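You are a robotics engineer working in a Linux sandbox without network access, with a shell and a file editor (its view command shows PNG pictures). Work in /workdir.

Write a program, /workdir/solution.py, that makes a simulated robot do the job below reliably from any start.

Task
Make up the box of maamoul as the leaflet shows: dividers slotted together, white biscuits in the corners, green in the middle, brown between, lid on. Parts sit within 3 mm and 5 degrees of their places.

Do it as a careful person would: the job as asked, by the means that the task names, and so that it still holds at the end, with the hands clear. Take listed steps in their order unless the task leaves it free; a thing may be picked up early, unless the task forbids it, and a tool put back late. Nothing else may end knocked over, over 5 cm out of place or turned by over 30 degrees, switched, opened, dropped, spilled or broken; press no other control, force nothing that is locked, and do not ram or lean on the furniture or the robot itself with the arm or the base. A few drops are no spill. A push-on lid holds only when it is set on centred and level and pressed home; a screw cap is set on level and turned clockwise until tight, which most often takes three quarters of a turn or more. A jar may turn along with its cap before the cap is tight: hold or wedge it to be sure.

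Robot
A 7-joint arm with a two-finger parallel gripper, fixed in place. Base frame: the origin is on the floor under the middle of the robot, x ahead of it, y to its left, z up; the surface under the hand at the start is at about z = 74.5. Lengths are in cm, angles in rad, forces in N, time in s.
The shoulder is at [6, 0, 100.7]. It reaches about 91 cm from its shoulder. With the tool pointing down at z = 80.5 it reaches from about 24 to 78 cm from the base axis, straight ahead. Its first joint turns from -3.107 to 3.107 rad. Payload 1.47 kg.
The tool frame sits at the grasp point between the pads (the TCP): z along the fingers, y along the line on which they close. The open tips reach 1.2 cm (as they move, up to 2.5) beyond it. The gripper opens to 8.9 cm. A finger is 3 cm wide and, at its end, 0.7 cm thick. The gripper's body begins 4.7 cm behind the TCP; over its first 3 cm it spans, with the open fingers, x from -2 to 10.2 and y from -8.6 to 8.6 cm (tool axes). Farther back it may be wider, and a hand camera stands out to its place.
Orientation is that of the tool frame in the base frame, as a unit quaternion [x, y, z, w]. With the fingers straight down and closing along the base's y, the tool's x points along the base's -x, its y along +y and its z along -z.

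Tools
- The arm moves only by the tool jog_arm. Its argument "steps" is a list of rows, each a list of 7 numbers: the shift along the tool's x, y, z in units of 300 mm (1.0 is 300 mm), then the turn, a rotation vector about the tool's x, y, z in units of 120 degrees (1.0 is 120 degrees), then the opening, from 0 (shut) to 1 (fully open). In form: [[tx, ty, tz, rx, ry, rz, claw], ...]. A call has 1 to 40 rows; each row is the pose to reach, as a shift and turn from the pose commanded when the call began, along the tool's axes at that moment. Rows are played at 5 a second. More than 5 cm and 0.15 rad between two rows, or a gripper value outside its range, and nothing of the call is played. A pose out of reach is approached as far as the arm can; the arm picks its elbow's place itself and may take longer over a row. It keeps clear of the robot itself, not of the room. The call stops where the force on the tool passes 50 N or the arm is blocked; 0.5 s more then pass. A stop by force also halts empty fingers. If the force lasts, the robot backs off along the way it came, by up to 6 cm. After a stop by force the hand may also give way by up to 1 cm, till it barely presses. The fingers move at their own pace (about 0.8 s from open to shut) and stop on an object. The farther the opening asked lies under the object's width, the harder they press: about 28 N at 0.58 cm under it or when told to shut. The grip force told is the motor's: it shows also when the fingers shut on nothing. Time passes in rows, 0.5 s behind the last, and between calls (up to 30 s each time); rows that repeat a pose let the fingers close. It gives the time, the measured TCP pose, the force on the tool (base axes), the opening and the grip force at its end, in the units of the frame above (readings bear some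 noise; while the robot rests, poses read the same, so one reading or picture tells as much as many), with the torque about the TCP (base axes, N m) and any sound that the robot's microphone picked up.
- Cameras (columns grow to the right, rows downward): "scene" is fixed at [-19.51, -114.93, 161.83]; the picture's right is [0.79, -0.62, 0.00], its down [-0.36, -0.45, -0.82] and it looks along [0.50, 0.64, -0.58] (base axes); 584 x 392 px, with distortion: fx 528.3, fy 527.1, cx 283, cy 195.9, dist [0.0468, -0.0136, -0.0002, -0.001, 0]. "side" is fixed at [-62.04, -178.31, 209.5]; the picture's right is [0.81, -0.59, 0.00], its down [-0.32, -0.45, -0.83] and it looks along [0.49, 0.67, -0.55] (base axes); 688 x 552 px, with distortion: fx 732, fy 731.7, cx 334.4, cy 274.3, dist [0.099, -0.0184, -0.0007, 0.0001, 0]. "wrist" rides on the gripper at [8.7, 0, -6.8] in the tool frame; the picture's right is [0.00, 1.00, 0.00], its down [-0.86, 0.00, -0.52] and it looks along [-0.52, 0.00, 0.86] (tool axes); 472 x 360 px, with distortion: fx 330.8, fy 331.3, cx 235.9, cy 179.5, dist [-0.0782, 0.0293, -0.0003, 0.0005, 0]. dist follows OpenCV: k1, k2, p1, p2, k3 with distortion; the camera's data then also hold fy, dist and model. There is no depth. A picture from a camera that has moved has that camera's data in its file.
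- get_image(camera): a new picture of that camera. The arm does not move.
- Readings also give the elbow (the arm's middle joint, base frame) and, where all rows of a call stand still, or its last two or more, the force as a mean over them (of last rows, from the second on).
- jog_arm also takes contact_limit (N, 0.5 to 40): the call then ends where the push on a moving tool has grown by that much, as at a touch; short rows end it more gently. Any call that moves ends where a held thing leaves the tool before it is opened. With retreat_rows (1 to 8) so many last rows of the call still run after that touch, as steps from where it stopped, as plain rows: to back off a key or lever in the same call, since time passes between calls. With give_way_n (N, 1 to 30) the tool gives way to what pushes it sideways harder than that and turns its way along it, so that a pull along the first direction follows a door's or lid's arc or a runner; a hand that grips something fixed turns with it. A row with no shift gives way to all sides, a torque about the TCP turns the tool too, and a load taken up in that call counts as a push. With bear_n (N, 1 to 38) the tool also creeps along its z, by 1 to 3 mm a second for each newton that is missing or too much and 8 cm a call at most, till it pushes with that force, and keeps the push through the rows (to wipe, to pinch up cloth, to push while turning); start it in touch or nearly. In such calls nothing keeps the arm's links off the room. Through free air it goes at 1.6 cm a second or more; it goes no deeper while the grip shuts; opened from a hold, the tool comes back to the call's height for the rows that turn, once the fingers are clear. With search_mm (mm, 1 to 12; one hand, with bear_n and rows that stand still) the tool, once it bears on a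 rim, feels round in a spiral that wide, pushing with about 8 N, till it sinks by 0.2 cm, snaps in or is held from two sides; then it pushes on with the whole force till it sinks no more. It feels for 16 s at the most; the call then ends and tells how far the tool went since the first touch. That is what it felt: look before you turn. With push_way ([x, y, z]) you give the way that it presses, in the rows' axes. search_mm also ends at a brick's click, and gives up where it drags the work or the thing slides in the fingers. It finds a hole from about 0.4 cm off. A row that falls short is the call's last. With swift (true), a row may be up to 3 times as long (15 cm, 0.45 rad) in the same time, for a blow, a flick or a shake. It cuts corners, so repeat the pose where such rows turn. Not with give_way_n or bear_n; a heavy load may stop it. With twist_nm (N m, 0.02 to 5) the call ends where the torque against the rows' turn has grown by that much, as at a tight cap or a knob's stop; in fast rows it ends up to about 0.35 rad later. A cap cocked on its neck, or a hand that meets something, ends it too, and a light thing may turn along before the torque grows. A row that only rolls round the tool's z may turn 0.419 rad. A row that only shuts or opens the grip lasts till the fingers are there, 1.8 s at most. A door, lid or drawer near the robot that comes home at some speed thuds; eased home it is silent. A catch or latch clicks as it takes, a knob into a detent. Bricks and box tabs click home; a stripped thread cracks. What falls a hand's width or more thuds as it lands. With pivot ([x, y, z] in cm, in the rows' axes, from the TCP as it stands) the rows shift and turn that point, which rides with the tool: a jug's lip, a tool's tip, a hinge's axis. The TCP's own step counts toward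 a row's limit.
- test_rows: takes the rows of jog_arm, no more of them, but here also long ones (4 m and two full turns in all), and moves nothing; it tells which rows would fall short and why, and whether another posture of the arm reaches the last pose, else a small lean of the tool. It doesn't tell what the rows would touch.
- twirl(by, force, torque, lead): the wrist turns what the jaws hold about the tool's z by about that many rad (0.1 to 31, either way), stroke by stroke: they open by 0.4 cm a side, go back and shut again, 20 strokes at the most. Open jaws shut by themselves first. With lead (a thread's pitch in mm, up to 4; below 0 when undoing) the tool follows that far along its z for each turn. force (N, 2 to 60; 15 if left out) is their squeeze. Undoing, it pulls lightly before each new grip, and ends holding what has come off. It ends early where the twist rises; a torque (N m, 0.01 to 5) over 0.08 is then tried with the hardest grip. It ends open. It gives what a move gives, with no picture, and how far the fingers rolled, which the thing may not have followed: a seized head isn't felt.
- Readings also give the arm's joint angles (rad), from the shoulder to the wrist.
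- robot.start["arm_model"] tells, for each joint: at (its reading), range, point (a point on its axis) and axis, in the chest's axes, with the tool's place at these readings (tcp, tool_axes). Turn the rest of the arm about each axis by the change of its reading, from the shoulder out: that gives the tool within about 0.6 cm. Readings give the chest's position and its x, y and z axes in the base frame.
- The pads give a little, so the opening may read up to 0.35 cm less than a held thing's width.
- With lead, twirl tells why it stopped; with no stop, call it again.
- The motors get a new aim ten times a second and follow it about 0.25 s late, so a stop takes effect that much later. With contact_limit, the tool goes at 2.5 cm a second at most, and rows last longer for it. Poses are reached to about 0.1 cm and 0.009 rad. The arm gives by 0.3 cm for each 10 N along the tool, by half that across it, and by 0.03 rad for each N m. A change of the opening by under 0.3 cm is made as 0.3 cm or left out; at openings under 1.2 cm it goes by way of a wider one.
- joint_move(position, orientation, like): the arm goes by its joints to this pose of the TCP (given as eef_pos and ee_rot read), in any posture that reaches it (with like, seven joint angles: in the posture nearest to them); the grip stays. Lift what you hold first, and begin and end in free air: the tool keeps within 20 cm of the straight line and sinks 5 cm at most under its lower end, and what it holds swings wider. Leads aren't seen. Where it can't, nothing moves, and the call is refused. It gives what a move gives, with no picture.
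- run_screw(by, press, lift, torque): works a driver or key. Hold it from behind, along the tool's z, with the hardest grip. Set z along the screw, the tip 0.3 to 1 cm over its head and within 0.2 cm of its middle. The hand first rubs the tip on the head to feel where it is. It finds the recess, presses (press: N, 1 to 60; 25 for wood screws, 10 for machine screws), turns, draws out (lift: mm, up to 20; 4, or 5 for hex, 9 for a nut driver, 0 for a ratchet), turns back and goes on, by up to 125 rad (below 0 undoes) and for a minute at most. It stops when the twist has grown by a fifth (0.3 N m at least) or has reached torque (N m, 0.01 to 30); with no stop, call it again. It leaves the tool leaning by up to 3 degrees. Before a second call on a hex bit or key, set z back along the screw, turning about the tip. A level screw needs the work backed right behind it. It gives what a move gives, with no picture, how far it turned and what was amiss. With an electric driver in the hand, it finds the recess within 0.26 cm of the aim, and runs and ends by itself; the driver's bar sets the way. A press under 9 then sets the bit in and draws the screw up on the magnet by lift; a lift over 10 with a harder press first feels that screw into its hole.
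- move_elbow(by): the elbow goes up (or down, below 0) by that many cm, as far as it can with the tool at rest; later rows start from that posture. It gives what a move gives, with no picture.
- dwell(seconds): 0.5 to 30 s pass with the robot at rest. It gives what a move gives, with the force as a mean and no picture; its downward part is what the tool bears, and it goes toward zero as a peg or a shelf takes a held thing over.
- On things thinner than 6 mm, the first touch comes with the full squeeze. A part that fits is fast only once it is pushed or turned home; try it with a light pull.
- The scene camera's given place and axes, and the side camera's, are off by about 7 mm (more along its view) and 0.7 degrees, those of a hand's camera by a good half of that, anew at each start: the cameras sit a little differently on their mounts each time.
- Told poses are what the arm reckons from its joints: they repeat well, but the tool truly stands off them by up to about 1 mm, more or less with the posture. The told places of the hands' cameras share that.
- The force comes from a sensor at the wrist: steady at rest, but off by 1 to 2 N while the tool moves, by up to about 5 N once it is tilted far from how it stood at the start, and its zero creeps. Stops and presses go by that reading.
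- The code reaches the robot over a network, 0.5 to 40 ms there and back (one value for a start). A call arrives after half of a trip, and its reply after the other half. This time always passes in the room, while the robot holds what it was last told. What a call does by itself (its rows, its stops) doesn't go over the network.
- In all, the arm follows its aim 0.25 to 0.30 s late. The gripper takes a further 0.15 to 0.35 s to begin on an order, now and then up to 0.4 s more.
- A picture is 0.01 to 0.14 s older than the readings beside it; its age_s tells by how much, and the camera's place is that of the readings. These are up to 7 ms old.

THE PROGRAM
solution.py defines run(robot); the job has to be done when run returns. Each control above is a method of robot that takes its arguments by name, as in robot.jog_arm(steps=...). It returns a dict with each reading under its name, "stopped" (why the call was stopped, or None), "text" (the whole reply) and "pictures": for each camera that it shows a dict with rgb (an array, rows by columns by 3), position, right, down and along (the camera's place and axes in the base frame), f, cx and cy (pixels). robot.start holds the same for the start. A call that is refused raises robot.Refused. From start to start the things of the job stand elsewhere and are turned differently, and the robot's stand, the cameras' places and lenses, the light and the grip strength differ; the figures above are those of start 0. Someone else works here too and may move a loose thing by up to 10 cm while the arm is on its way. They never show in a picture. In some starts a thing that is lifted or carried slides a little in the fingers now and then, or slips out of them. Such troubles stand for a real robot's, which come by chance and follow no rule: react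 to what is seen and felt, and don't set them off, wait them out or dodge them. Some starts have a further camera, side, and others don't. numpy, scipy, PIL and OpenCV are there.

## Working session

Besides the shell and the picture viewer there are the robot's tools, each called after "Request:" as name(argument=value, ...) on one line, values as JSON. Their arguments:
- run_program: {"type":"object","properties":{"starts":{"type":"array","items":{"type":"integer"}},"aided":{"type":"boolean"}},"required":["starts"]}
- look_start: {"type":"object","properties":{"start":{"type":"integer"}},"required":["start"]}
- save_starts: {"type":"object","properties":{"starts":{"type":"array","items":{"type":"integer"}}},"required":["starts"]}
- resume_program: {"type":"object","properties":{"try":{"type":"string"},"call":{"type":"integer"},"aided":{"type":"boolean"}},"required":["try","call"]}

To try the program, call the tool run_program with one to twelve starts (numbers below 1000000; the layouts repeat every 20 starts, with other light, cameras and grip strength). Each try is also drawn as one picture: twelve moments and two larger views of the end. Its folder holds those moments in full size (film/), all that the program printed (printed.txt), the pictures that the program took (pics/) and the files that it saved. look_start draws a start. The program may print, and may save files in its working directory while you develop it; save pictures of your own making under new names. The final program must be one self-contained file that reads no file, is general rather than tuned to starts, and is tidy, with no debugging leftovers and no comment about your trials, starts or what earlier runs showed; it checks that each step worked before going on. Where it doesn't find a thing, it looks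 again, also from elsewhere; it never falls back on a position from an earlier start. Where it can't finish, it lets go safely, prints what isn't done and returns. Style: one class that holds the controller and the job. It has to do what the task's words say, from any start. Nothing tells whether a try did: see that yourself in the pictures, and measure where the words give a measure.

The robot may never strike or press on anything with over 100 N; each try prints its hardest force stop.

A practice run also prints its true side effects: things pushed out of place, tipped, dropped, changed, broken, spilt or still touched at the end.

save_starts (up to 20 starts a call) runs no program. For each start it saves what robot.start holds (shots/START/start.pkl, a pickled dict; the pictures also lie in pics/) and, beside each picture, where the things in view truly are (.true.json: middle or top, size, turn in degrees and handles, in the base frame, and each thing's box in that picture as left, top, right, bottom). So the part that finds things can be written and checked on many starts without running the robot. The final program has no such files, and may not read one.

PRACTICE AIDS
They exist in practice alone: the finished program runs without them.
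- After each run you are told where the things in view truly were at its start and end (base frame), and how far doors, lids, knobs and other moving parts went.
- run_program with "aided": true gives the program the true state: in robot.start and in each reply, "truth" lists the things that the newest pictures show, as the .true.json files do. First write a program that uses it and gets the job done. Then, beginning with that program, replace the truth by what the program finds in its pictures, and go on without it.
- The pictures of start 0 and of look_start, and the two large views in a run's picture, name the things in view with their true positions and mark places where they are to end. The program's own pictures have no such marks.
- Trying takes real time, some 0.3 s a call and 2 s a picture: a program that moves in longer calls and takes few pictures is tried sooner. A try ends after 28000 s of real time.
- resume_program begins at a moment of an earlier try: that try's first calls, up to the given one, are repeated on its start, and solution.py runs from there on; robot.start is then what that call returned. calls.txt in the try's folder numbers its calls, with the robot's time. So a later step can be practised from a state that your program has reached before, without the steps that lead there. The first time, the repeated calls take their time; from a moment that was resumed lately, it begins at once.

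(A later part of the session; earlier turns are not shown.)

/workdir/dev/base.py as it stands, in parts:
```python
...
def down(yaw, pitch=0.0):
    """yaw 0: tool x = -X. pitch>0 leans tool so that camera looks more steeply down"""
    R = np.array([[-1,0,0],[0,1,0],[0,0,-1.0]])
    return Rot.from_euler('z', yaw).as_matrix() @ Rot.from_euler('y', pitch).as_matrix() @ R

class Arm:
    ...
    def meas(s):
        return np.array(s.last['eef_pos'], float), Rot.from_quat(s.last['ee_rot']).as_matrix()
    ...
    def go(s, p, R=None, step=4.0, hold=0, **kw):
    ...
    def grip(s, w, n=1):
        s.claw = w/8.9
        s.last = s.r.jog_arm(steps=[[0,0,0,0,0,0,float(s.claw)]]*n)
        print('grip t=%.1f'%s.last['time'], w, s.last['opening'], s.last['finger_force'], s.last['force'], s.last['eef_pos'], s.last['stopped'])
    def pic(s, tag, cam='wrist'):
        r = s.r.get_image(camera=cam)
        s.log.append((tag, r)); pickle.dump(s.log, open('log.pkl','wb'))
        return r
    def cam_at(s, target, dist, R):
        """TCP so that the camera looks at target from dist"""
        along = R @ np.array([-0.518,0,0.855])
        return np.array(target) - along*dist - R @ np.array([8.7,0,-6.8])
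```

View /workdir/runs/002_start0/film.png

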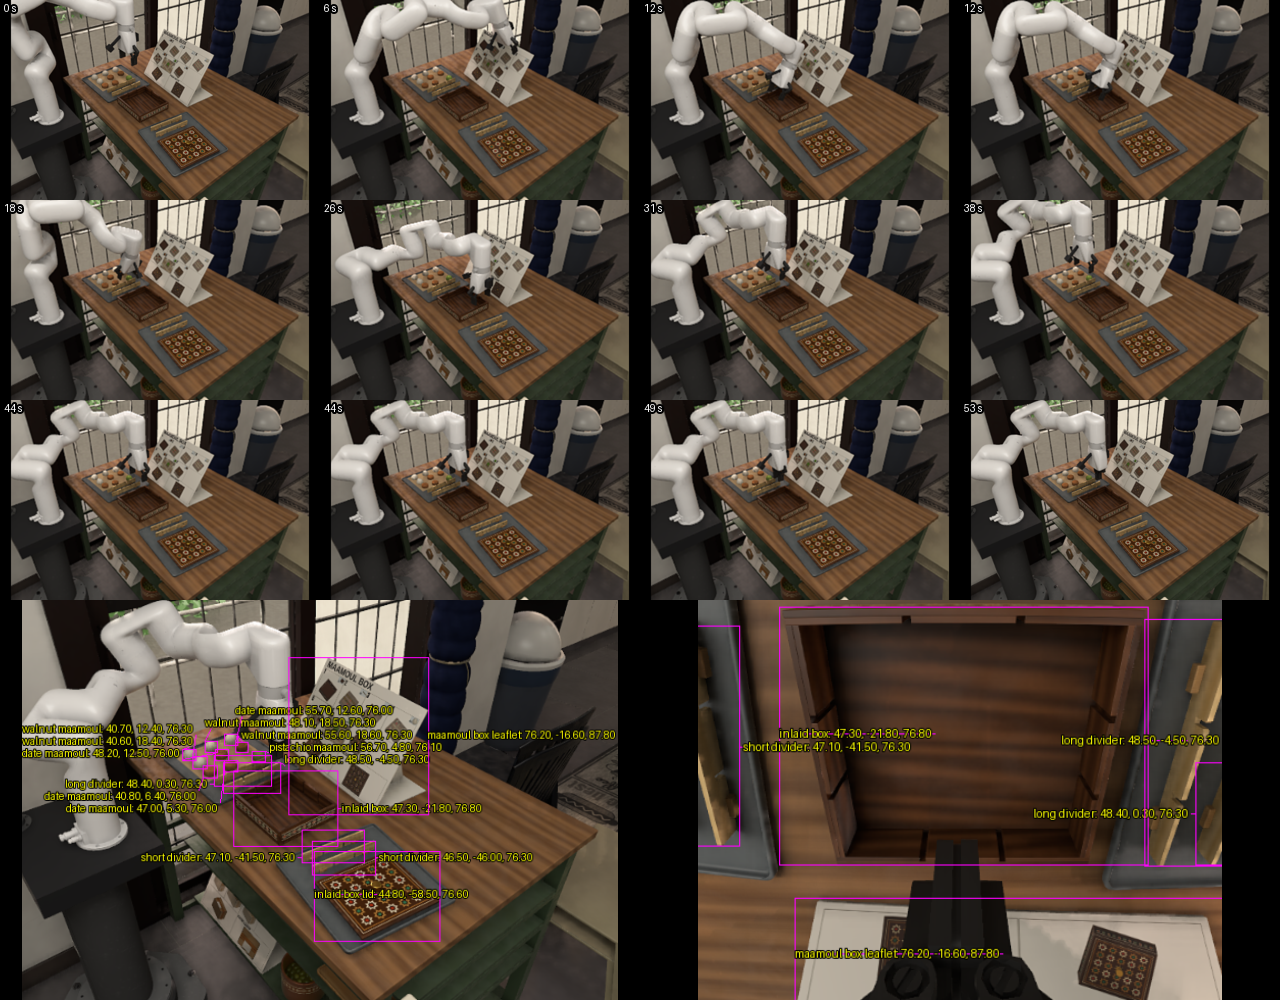

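```bash
cd /workdir && cat > dev/sheet.py <<'E'
import sys,pickle,cv2,numpy as np
log=pickle.load(open(sys.argv[1]+'/log.pkl','rb'))
idx=eval(sys.argv[2]); sc=float(sys.argv[3]); cols=int(sys.argv[4]); rot=len(sys.argv)>6
ims=[]
for i in idx:
    tag,r=log[i]
    p=r['pictures'] if 'pictures' in r else {'w':r}
    im=list(p.values())[0]['rgb'][:,:,::-1]
    if rot: im=im[::-1,::-1]
    im=cv2.resize(im,(int(472*sc),int(360*sc)),interpolation=cv2.INTER_CUBIC)
    cv2.putText(im,f'{i} {tag}',(5,20),0,0.6,(0,255,255),1); ims.append(im)
while len(ims)%cols: ims.append(ims[0]*0)
cv2.imwrite(sys.argv[5],np.vstack([np.hstack(ims[i:i+cols]) for i in range(0,len(ims),cols)]))
E
python3 dev/sheet.py runs/002_start0 "[2,4,3,5]" 2 2 v/a.png r; python3 dev/sheet.py runs/002_start0 "[1]" 3 1 v/b.png r;  python3 dev/sheet.py runs/002_start0 "[6,7,8,9]" 2 2 v/c.png; python3 dev/sheet.py runs/002_start0 "[10,12,13,14]" 2 2 v/d.png; python3 dev/sheet.py runs/002_start0 "range(15,24)" 1.3 3 v/e.png
```

```text
(no output)
```

View /workdir/v/a.png

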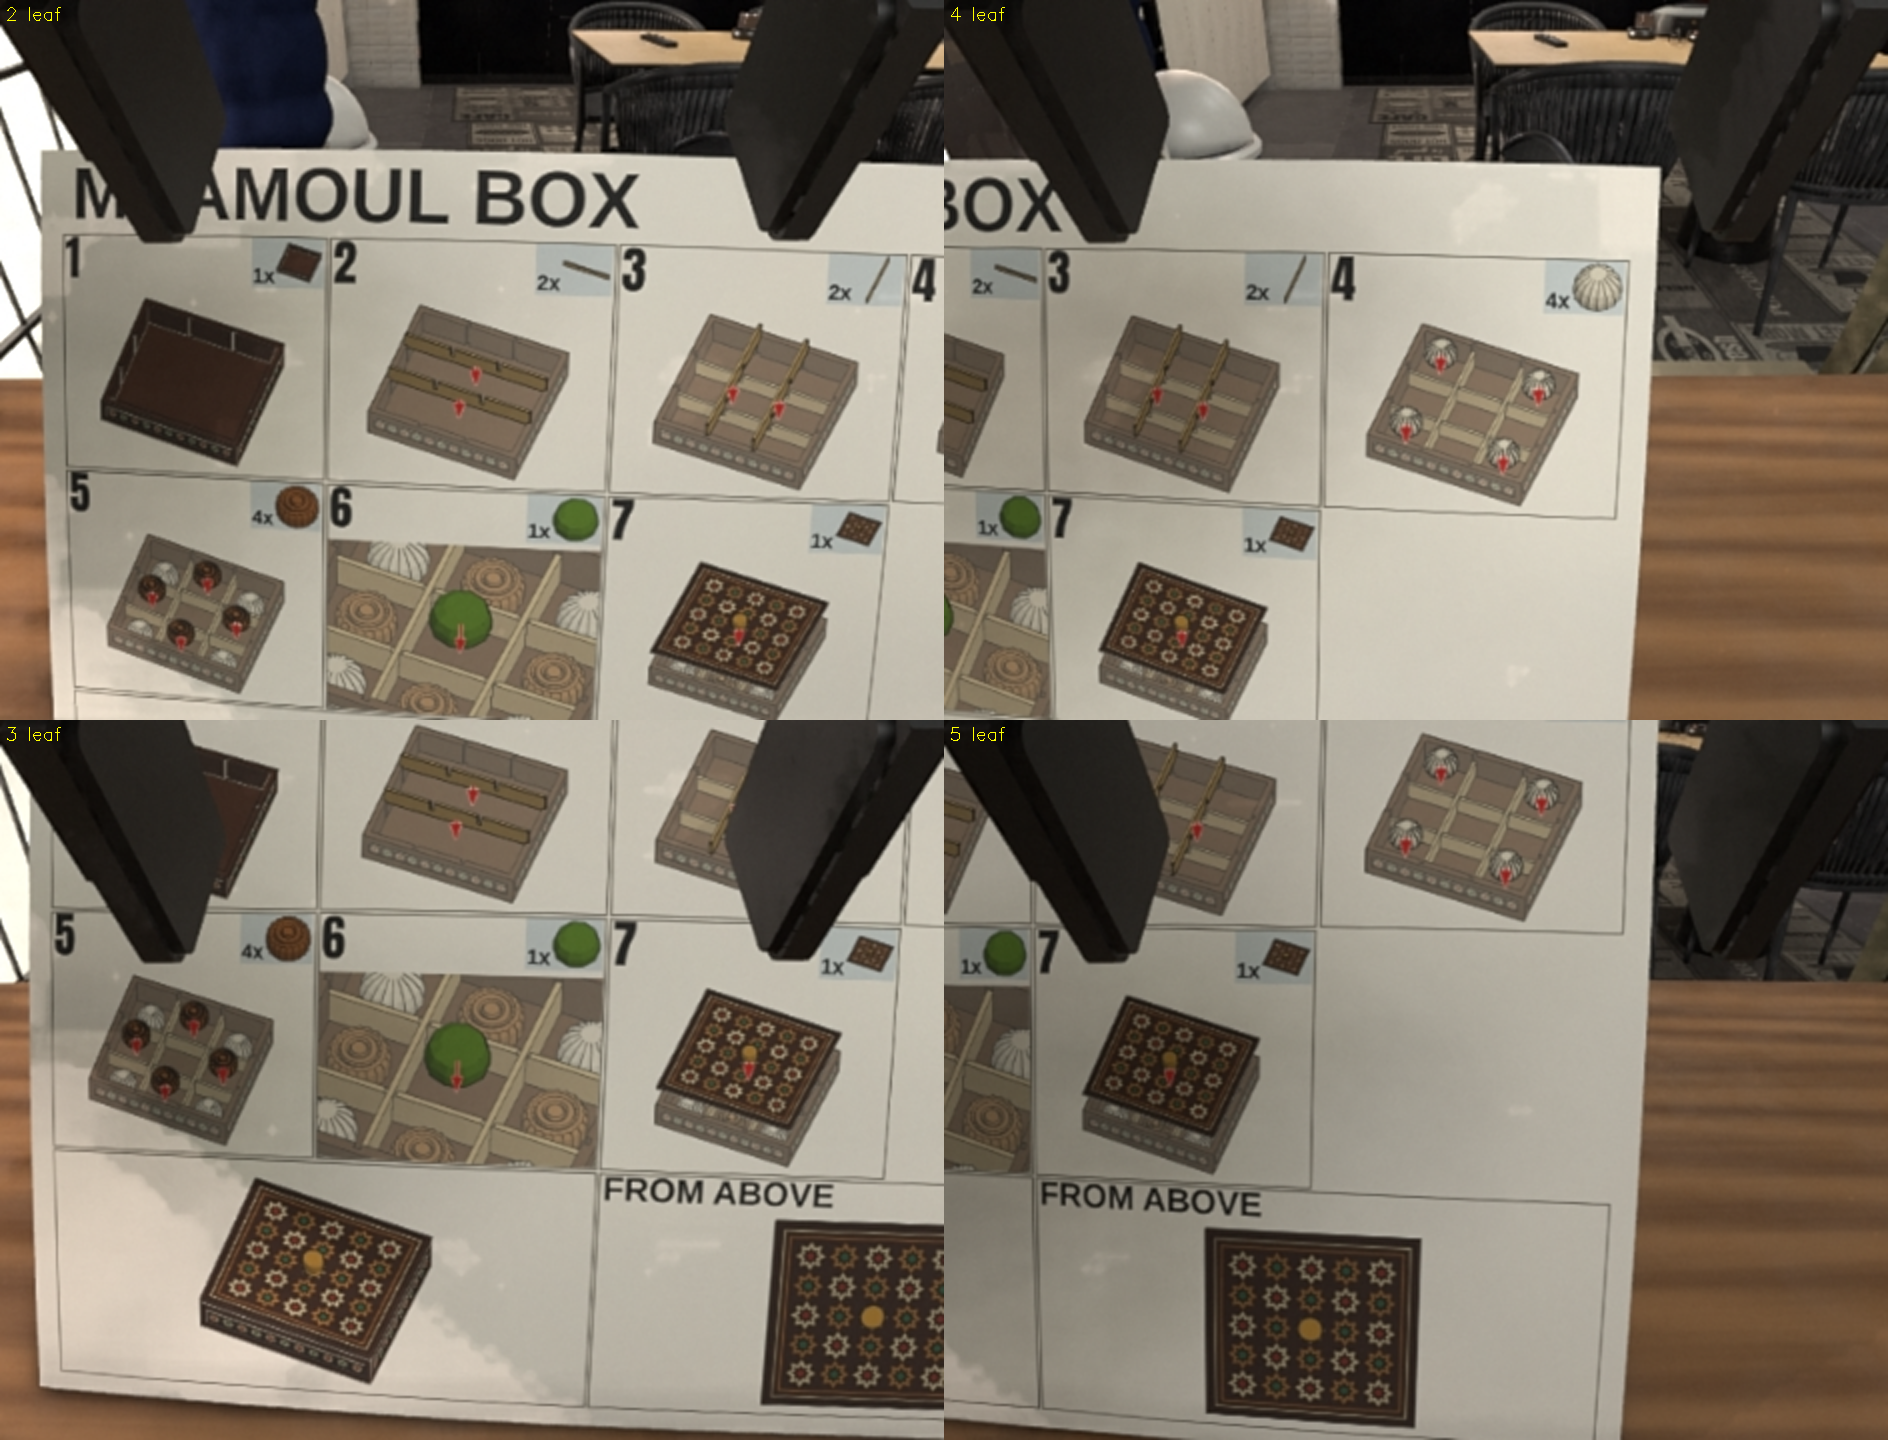

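View /workdir/v/c.png

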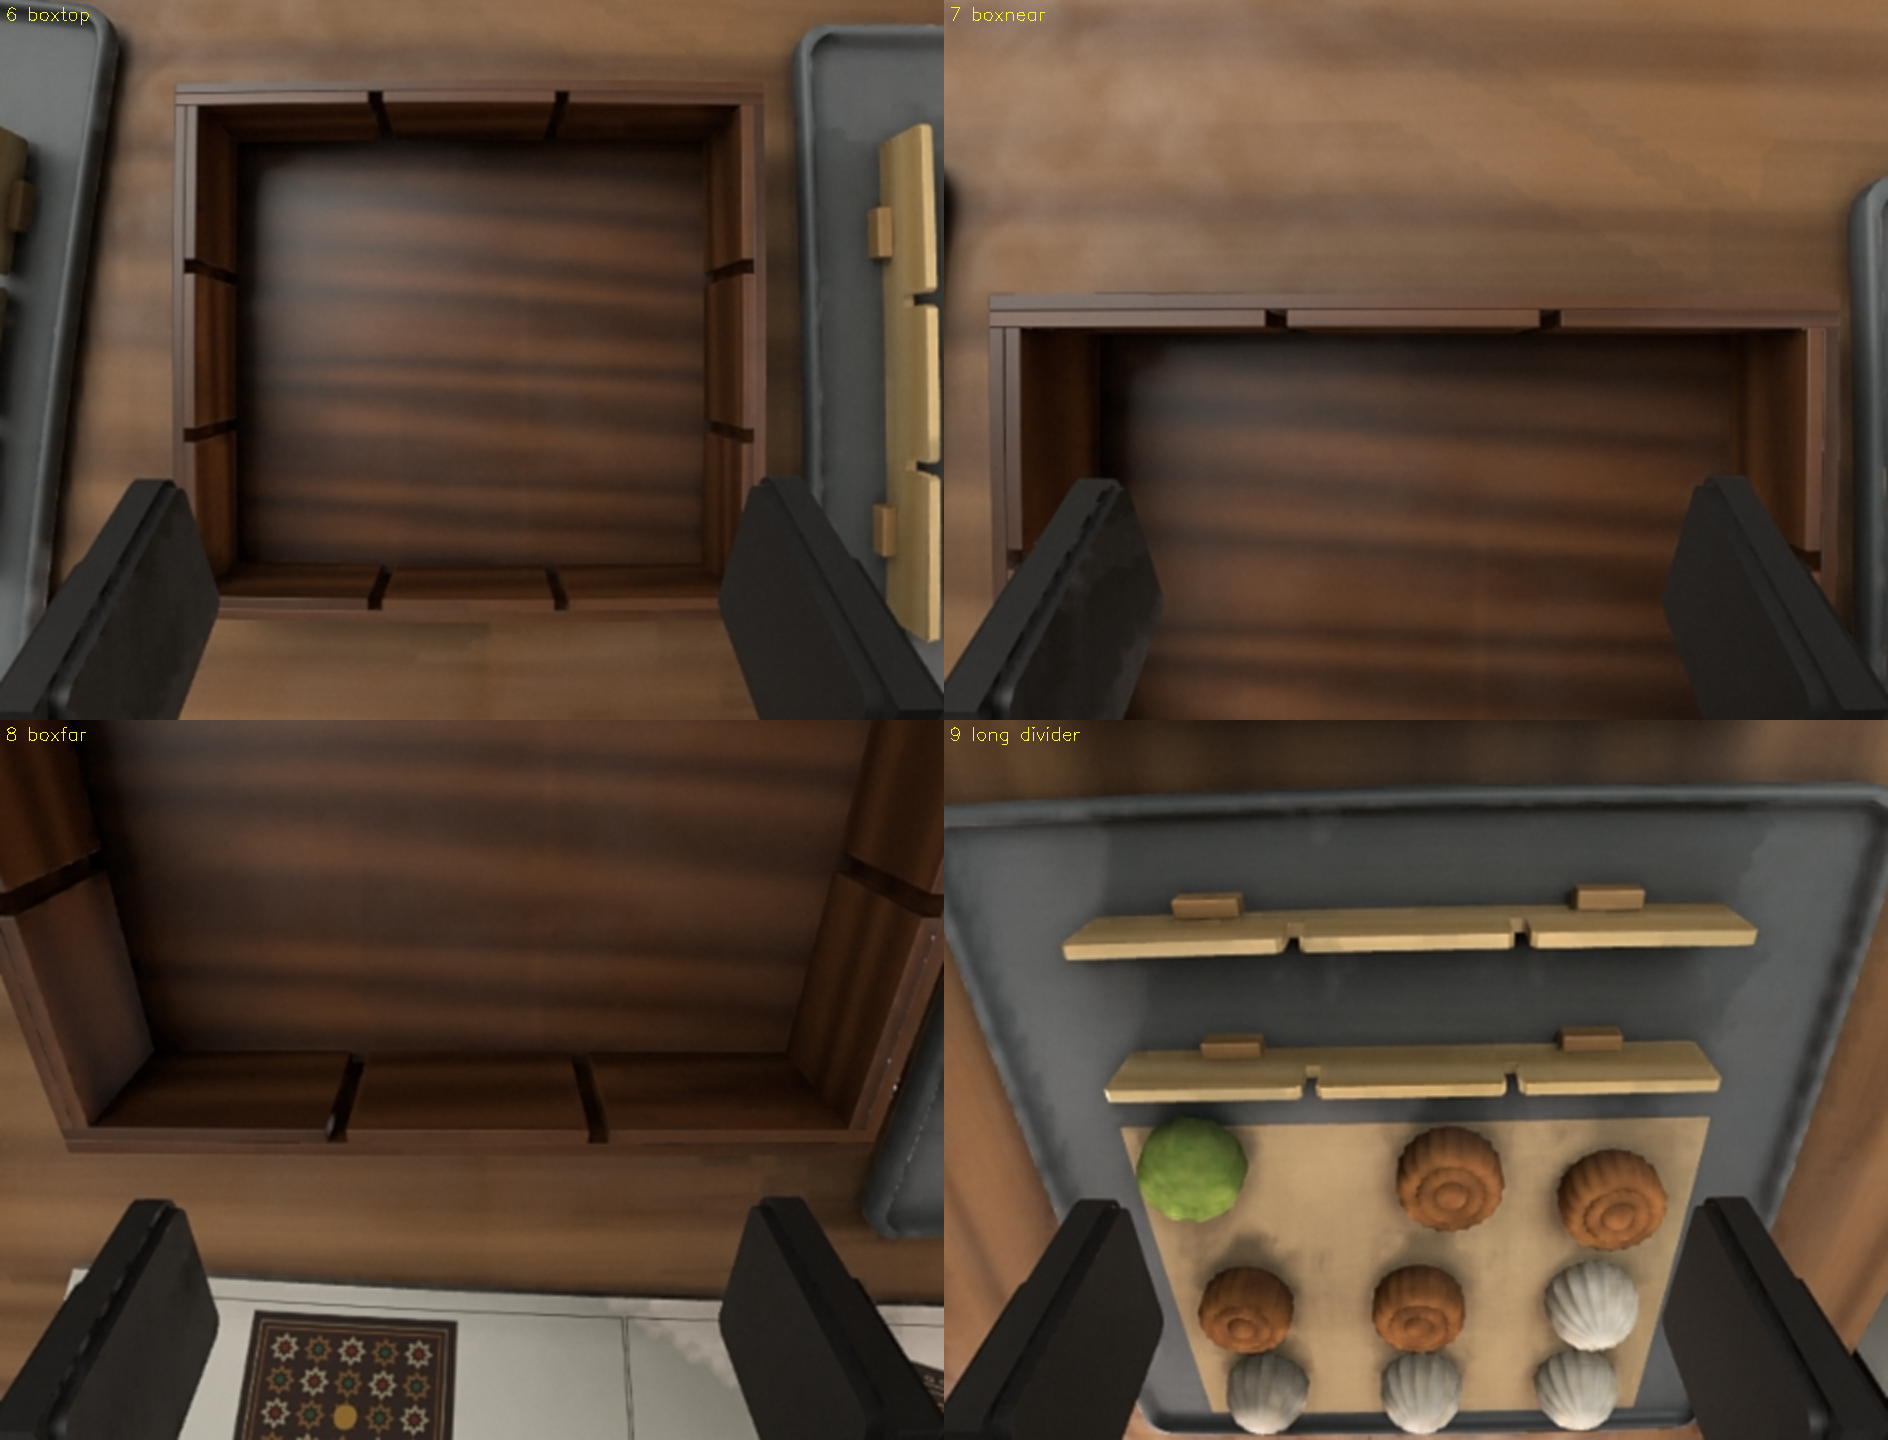

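View /workdir/v/d.png

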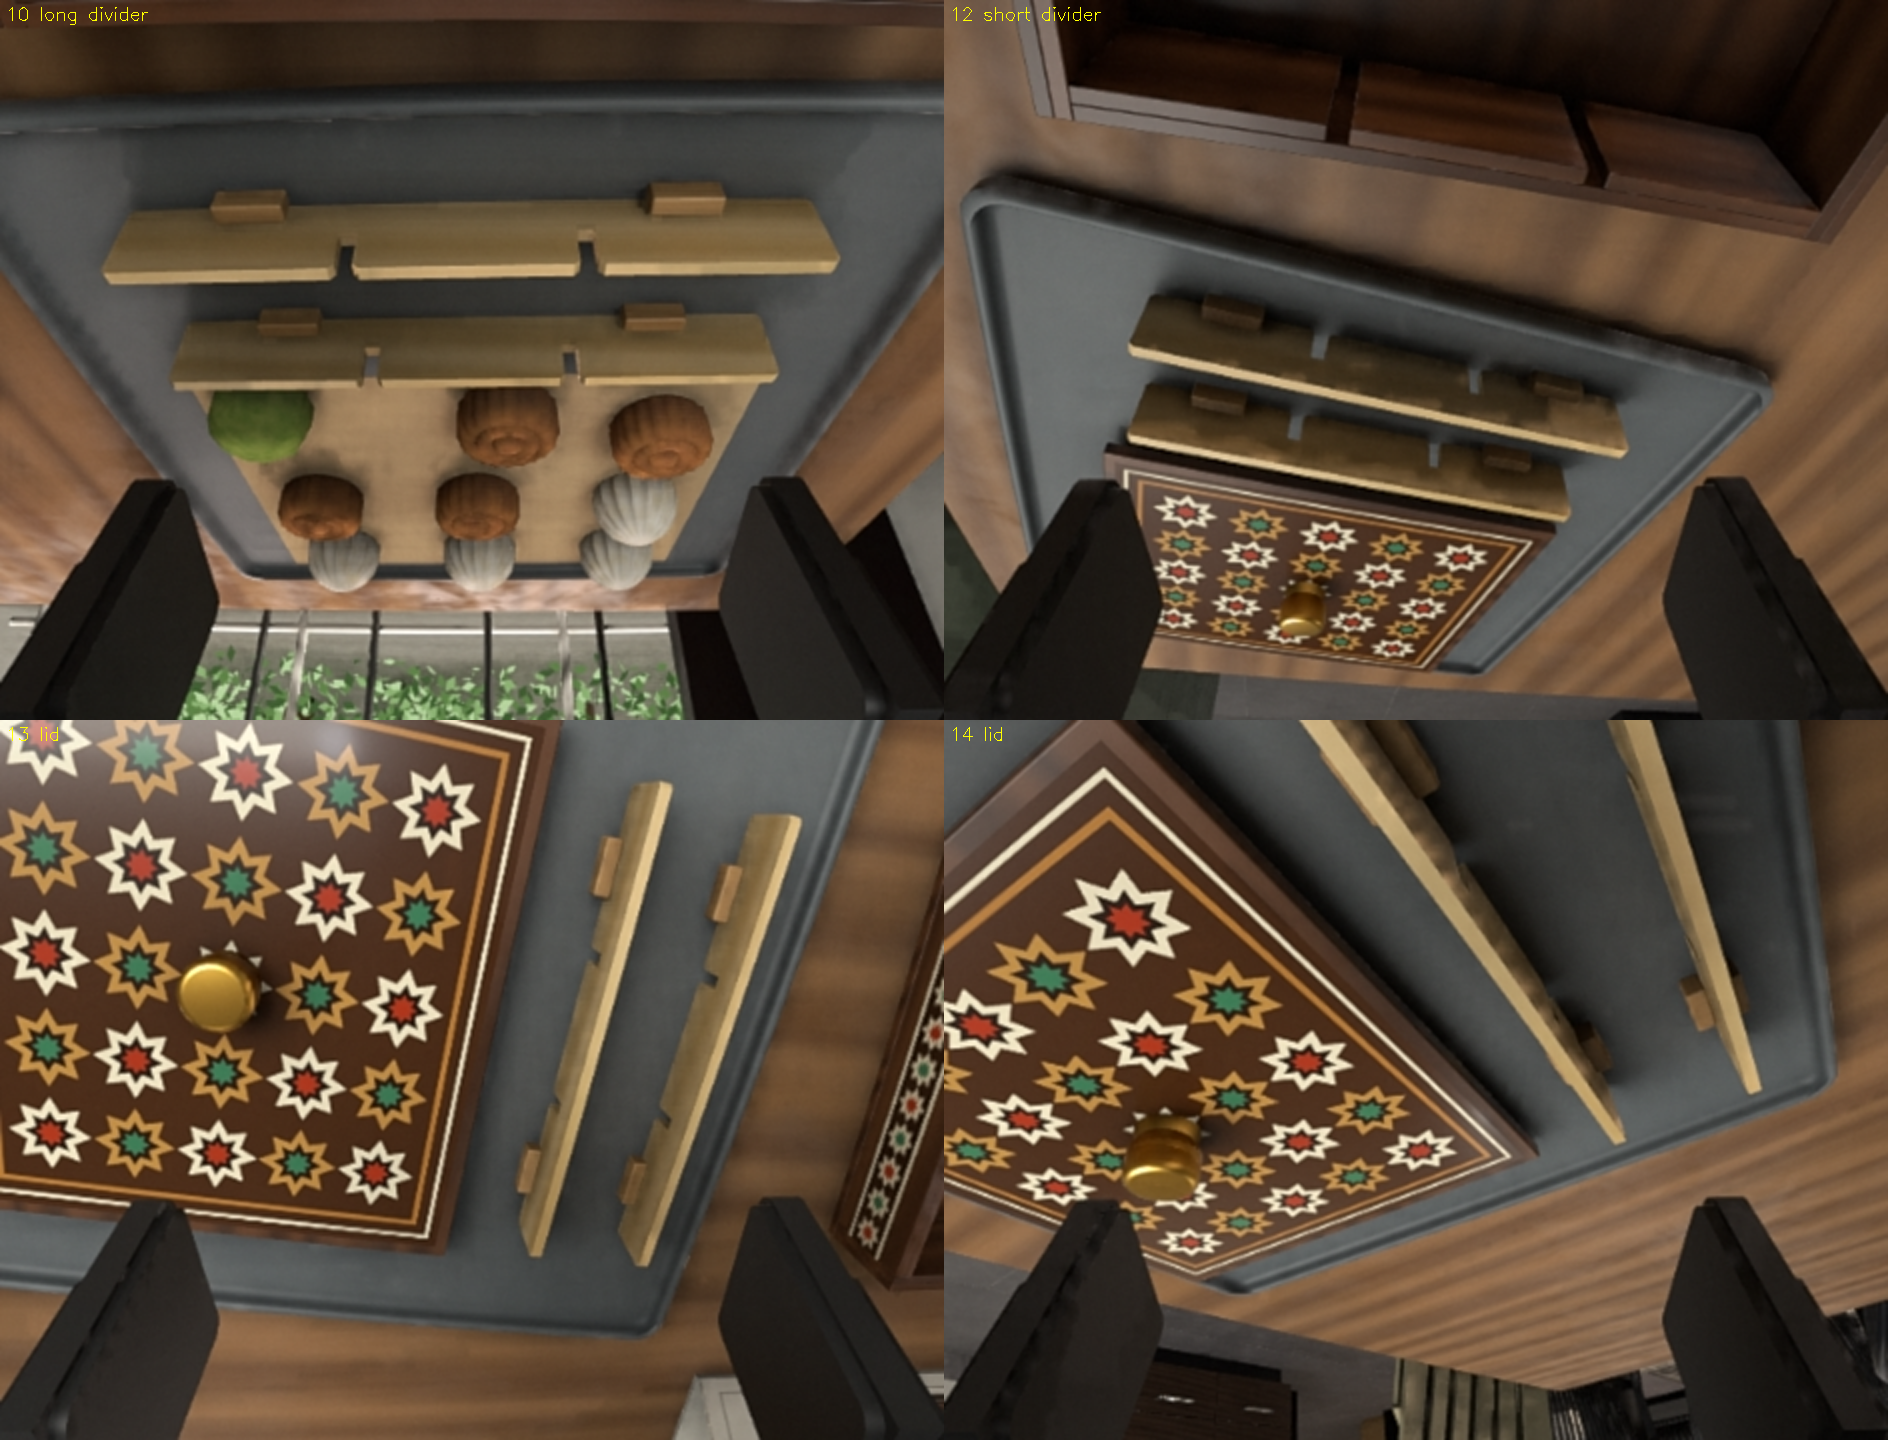

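```bash
cd /workdir && cat >> dev/base.py <<'E'

class Kin:
    def __init__(s, start):
        m = start['arm_model']; s.m = {k: np.array(v, float) for k, v in m.items()}
        s.c = np.array(start['chest position'], float)
    def fk(s, q):
        R, t = np.eye(3), s.c.copy(); pts = []
        for a, p, d in zip(s.m['axis'], s.m['point'], np.asarray(q) - s.m['at']):
            pts.append(R @ p + t)
            Q = Rot.from_rotvec(a/np.linalg.norm(a)*d).as_matrix()
            t = t + R @ (p - Q @ p); R = R @ Q
        return R @ s.m['tcp'] + t, R @ s.m['tool_axes'].T, pts
    def ik(s, p, R, side=None):
        from scipy.optimize import least_squares
        az = np.arctan2(p[1], p[0]-6); yaw = np.arctan2(-R[0,1], R[1,1])
        q7 = (np.pi + az - yaw + np.pi) % (2*np.pi) - np.pi
        if side and abs(q7) > 2.5: q7 = side*2.8
        q0 = np.array([az, 0, 0, 1.7, 0, 1.2, np.clip(q7, -2.8, 2.8)])
        def res(q):
            t, Q, _ = s.fk(q)
            return np.r_[t-p, 30*Rot.from_matrix(Q@R.T).as_rotvec(), 0.1*q[2], 0.1*q[4]]
        lo, hi = s.m['range'].T
        r = least_squares(res, q0, bounds=(lo+0.12, hi-0.12))
        return r.x, np.abs(r.fun[:6]).max()
def jm(a, p, R, side=None):
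    q, e = a.kin.ik(np.array(p, float), R, side)
    t0 = a.last['time']
    a.last = a.r.joint_move(position=[float(x) for x in p], orientation=[float(x) for x in Rot.from_matrix(R).as_quat()], like=[float(x) for x in q])
    a.p, a.R = np.array(p, float), R
    mp, mR = a.meas()
    print('jm dt=%.1f'%(a.last['time']-t0), np.round(p,1), 'ik %.3f'%e, 'err', np.round(mp-p,3), np.round(Rot.from_matrix(mR@R.T).as_rotvec(),4), 'q', np.round(q,2), 'dq', np.abs(q-a.last['joint angles']).max().round(3), a.last['elbow'], a.last['stopped'])
E
cat > dev/e2.py <<'E'
def run(robot):
    np.set_printoptions(suppress=True, linewidth=200)
    a = Arm(robot); a.kin = Kin(robot.start)
    T = {}
    for t in robot.start['truth']: T.setdefault(t['name'], []).append(t)
    box = np.array(T['inlaid box'][0]['centre']); by = np.radians(T['inlaid box'][0]['yaw']+90)
    for yaw, pitch, d in ((0,0,27),(0,25,24),(45,0,30),(90,0,27),(90,25,24),(135,10,28),(180,0,30),(180,20,30),(270,0,27),(270,25,24),(360,0,22)):
        R = down(by+np.radians(yaw), np.radians(pitch))
        jm(a, a.cam_at(box+R@[-2,0,0], d, R), R); a.pic('box')
    print(a.last['text'])
    R = down(by+np.radians(90)); p = box+[0,0,8]
    jm(a, p+[0,0,5], R); a.go(p, R)
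    print('holds'); a.go(p,R); a.go(p,R,hold=5)
    for ax in range(3):
        print('axis', ax)
        for d in (0.02,0.04,0.06,0.08,0.1,0.15,0.2,0.15,0.1,0.05,0):
            a.go(p+np.eye(3)[ax]*d, R)
            if ax==0: a.pic('fine')
    print('yaw')
    for d in (0.002,0.004,0.006,0.008,0.012,0.016,0.012,0.008,0.004,0):
        a.go(p, down(by+np.pi/2+d)); r = a.pic('fineyaw'); print(r['pictures']['wrist']['right'], a.last['joint angles'])
    for w in (0.4, 2, 4, 4.5):
        a.go(box+[0,0,2], R); a.grip(w)
        a.go(box+[0,0,-0.5], R, step=0.1, contact_limit=3)
        r = robot.dwell(seconds=0.5); print(r['force'], r['eef_pos'])
    a.go(box+[0,0,15], R)
E
cat dev/base.py dev/e2.py > solution.py
```

```text
(no output)
```

Request:
run_program(starts=[0], aided=true)

```text
start 0: the program ran to its end; ended at 95 s after 107 calls; force stops 0; side effects: none; picture: runs/003_start0/film.png
truly, at the start (base frame, cm): inlaid box middle [47.3, -21.8, 76.8], turned -90.0 degrees; long divider middle [48.4, 0.3, 76.3], turned 1.0 degrees; short divider middle [47.1, -41.5, 76.3], turned -8.0 degrees; long divider middle [48.5, -4.5, 76.3], turned 1.0 degrees; short divider middle [46.5, -46.0, 76.3], turned -8.0 degrees; walnut maamoul middle [40.6, 18.4, 76.3], turned -89.0 degrees; walnut maamoul middle [40.7, 12.4, 76.3], turned -52.0 degrees; walnut maamoul middle [48.1, 18.5, 76.3], turned -15.0 degrees; walnut maamoul middle [55.6, 18.6, 76.3], turned 22.0 degrees; date maamoul middle [40.8, 6.4, 76.0], turned -89.0 degrees; date maamoul middle [48.2, 12.5, 76.0], turned -52.0 degrees; date maamoul middle [47.0, 5.3, 76.0], turned -123.0 degrees; date maamoul middle [55.7, 12.6, 76.0], turned 22.0 degrees; pistachio maamoul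 middle [56.7, 4.8, 76.1], turned -99.0 degrees; inlaid box lid middle [44.8, -58.5, 76.6], turned -8.0 degrees; maamoul tray middle [48.3, 7.3, 75.1], turned -89.0 degrees
truly, at the end (base frame, cm): inlaid box middle [47.3, -21.8, 76.8], turned -90.0 degrees; long divider middle [48.4, 0.3, 76.3], turned 1.0 degrees; short divider middle [47.1, -41.5, 76.3], turned -8.0 degrees; long divider middle [48.5, -4.5, 76.3], turned 1.0 degrees; short divider middle [46.5, -46.0, 76.3], turned -8.0 degrees; walnut maamoul middle [40.6, 18.4, 76.3], turned -89.0 degrees; walnut maamoul middle [40.7, 12.4, 76.3], turned -52.0 degrees; walnut maamoul middle [48.1, 18.5, 76.3], turned -15.0 degrees; walnut maamoul middle [55.6, 18.6, 76.3], turned 22.0 degrees; date maamoul middle [40.8, 6.4, 76.0], turned -89.0 degrees; date maamoul middle [48.2, 12.5, 76.0], turned -52.0 degrees; date maamoul middle [47.0, 5.3, 76.0], turned -123.0 degrees; date maamoul middle [55.7, 12.6, 76.0], turned 22.0 degrees; pistachio maamoul middle [56.7, 4.8, 76.1], turned -99.0 degrees; inlaid box lid middle [44.8, -58.5, 76.6], turned -8.0 degrees; maamoul box leaflet middle [76.2, -16.6, 87.8], turned -94.0 degrees
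about the tool's z of: [2.618, -4.887]
chest position: [0.02, 0.0, 100.7]
chest axes: [[1.0, 0.0, 0.0], [0.0, 1.0, 0.0], [0.0, 0.0, 1.0]]
stopped in row 14: the force on the tool changed by as much as was asked; the commanded pose now lies on the row's line, as far along as the tool got
go t=79.5 [ 47.3 -21.8  76.3] err [-0.04  0.    1.29] [0.0014 0.0014 0.0057] F [0.4, 0.5, 1.0] T [-0.08, 0.06, -0.01] op 1.99 0.0 []
[0.6, 0.3, 0.7] [47.27, -21.8, 77.59]
go t=81.4 [ 47.3 -21.8  78.8] err [-0.05  0.   -0.06] [-0.0057 -0.0057 -0.0028] F [0.3, 0.6, 0.0] T [-0.09, 0.06, 0.0] op 1.99 0.1 []
grip t=82.6 4 4.01 0.1 [0.3, 0.4, 0.0] [47.27, -21.82, 78.76] None
STOP time: 86.2
eef_pos: [47.33, -21.85, 77.5]
ee_rot: [-0.706, 0.708, -0.004, 0.0]
force: [0.4, 0.3, 0.9]
wrist_torque: [-0.05, 0.08, -0.01]
opening: 4.01
finger_force: 0.6
joint angles: [-0.459, 0.318, -0.026, 2.26, 0.012, 0.559, 1.079]
elbow: [18.61, -6.39, 126.9]
joints allow a turn about the tool's z of: [2.618, -4.887]
chest position: [0.02, 0.0, 100.7]
chest axes: [[1.0, 0.0, 0.0], [0.0, 1.0, 0.0], [0.0, 0.0, 1.0]]
stopped in row 15: the force on the tool changed by as much as was asked; the commanded pose now lies on the row's line, as far along as the tool got
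go t=86.2 [ 47.3 -21.8  76.3] err [ 0.03 -0.05  1.2 ] [-0.0057 -0.0057 -0.0028] F [0.4, 0.3, 0.9] T [-0.05, 0.08, -0.01] op 4.01 0.6 []
[0.3, 0.3, 0.6] [47.33, -21.85, 77.5]
go t=88.0 [ 47.3 -21.8  78.8] err [-0.02  0.    0.  ] [ 0.      0.0028 -0.0028] F [0.0, 0.4, 0.1] T [-0.07, -0.02, -0.02] op 4.01 0.0 []
grip t=89.2 4.5 4.49 0.1 [0.0, 0.5, 0.0] [47.3, -21.81, 78.8] None
STOP time: 93.0
eef_pos: [47.33, -21.84, 77.4]
ee_rot: [-0.706, 0.708, 0.001, -0.001]
force: [-0.1, 0.1, 0.4]
wrist_torque: [-0.03, 0.01, 0.0]
opening: 4.49
finger_force: 0.1
joint angles: [-0.457, 0.321, -0.028, 2.253, 0.016, 0.569, 1.075]
elbow: [18.71, -6.4, 126.8]
joints allow a turn about the tool's z of: [2.618, -4.887]
chest position: [0.02, 0.0, 100.7]
chest axes: [[1.0, 0.0, 0.0], [0.0, 1.0, 0.0], [0.0, 0.0, 1.0]]
stopped in row 16: the force on the tool changed by as much as was asked; the commanded pose now lies on the row's line, as far along as the tool got
go t=93.0 [ 47.3 -21.8  76.3] err [ 0.03 -0.04  1.1 ] [ 0.      0.0028 -0.0028] F [-0.1, 0.1, 0.4] T [-0.03, 0.01, 0.0] op 4.49 0.1 []
[0.2, 0.0, 0.0] [47.34, -21.84, 77.4]
go t=95.4 [ 47.3 -21.8  91.8] err [-0.06  0.04  0.07] [ 0.      0.     -0.0028] F [0.3, 0.5, 0.1] T [-0.08, 0.07, -0.01] op 4.49 0.1 []
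```

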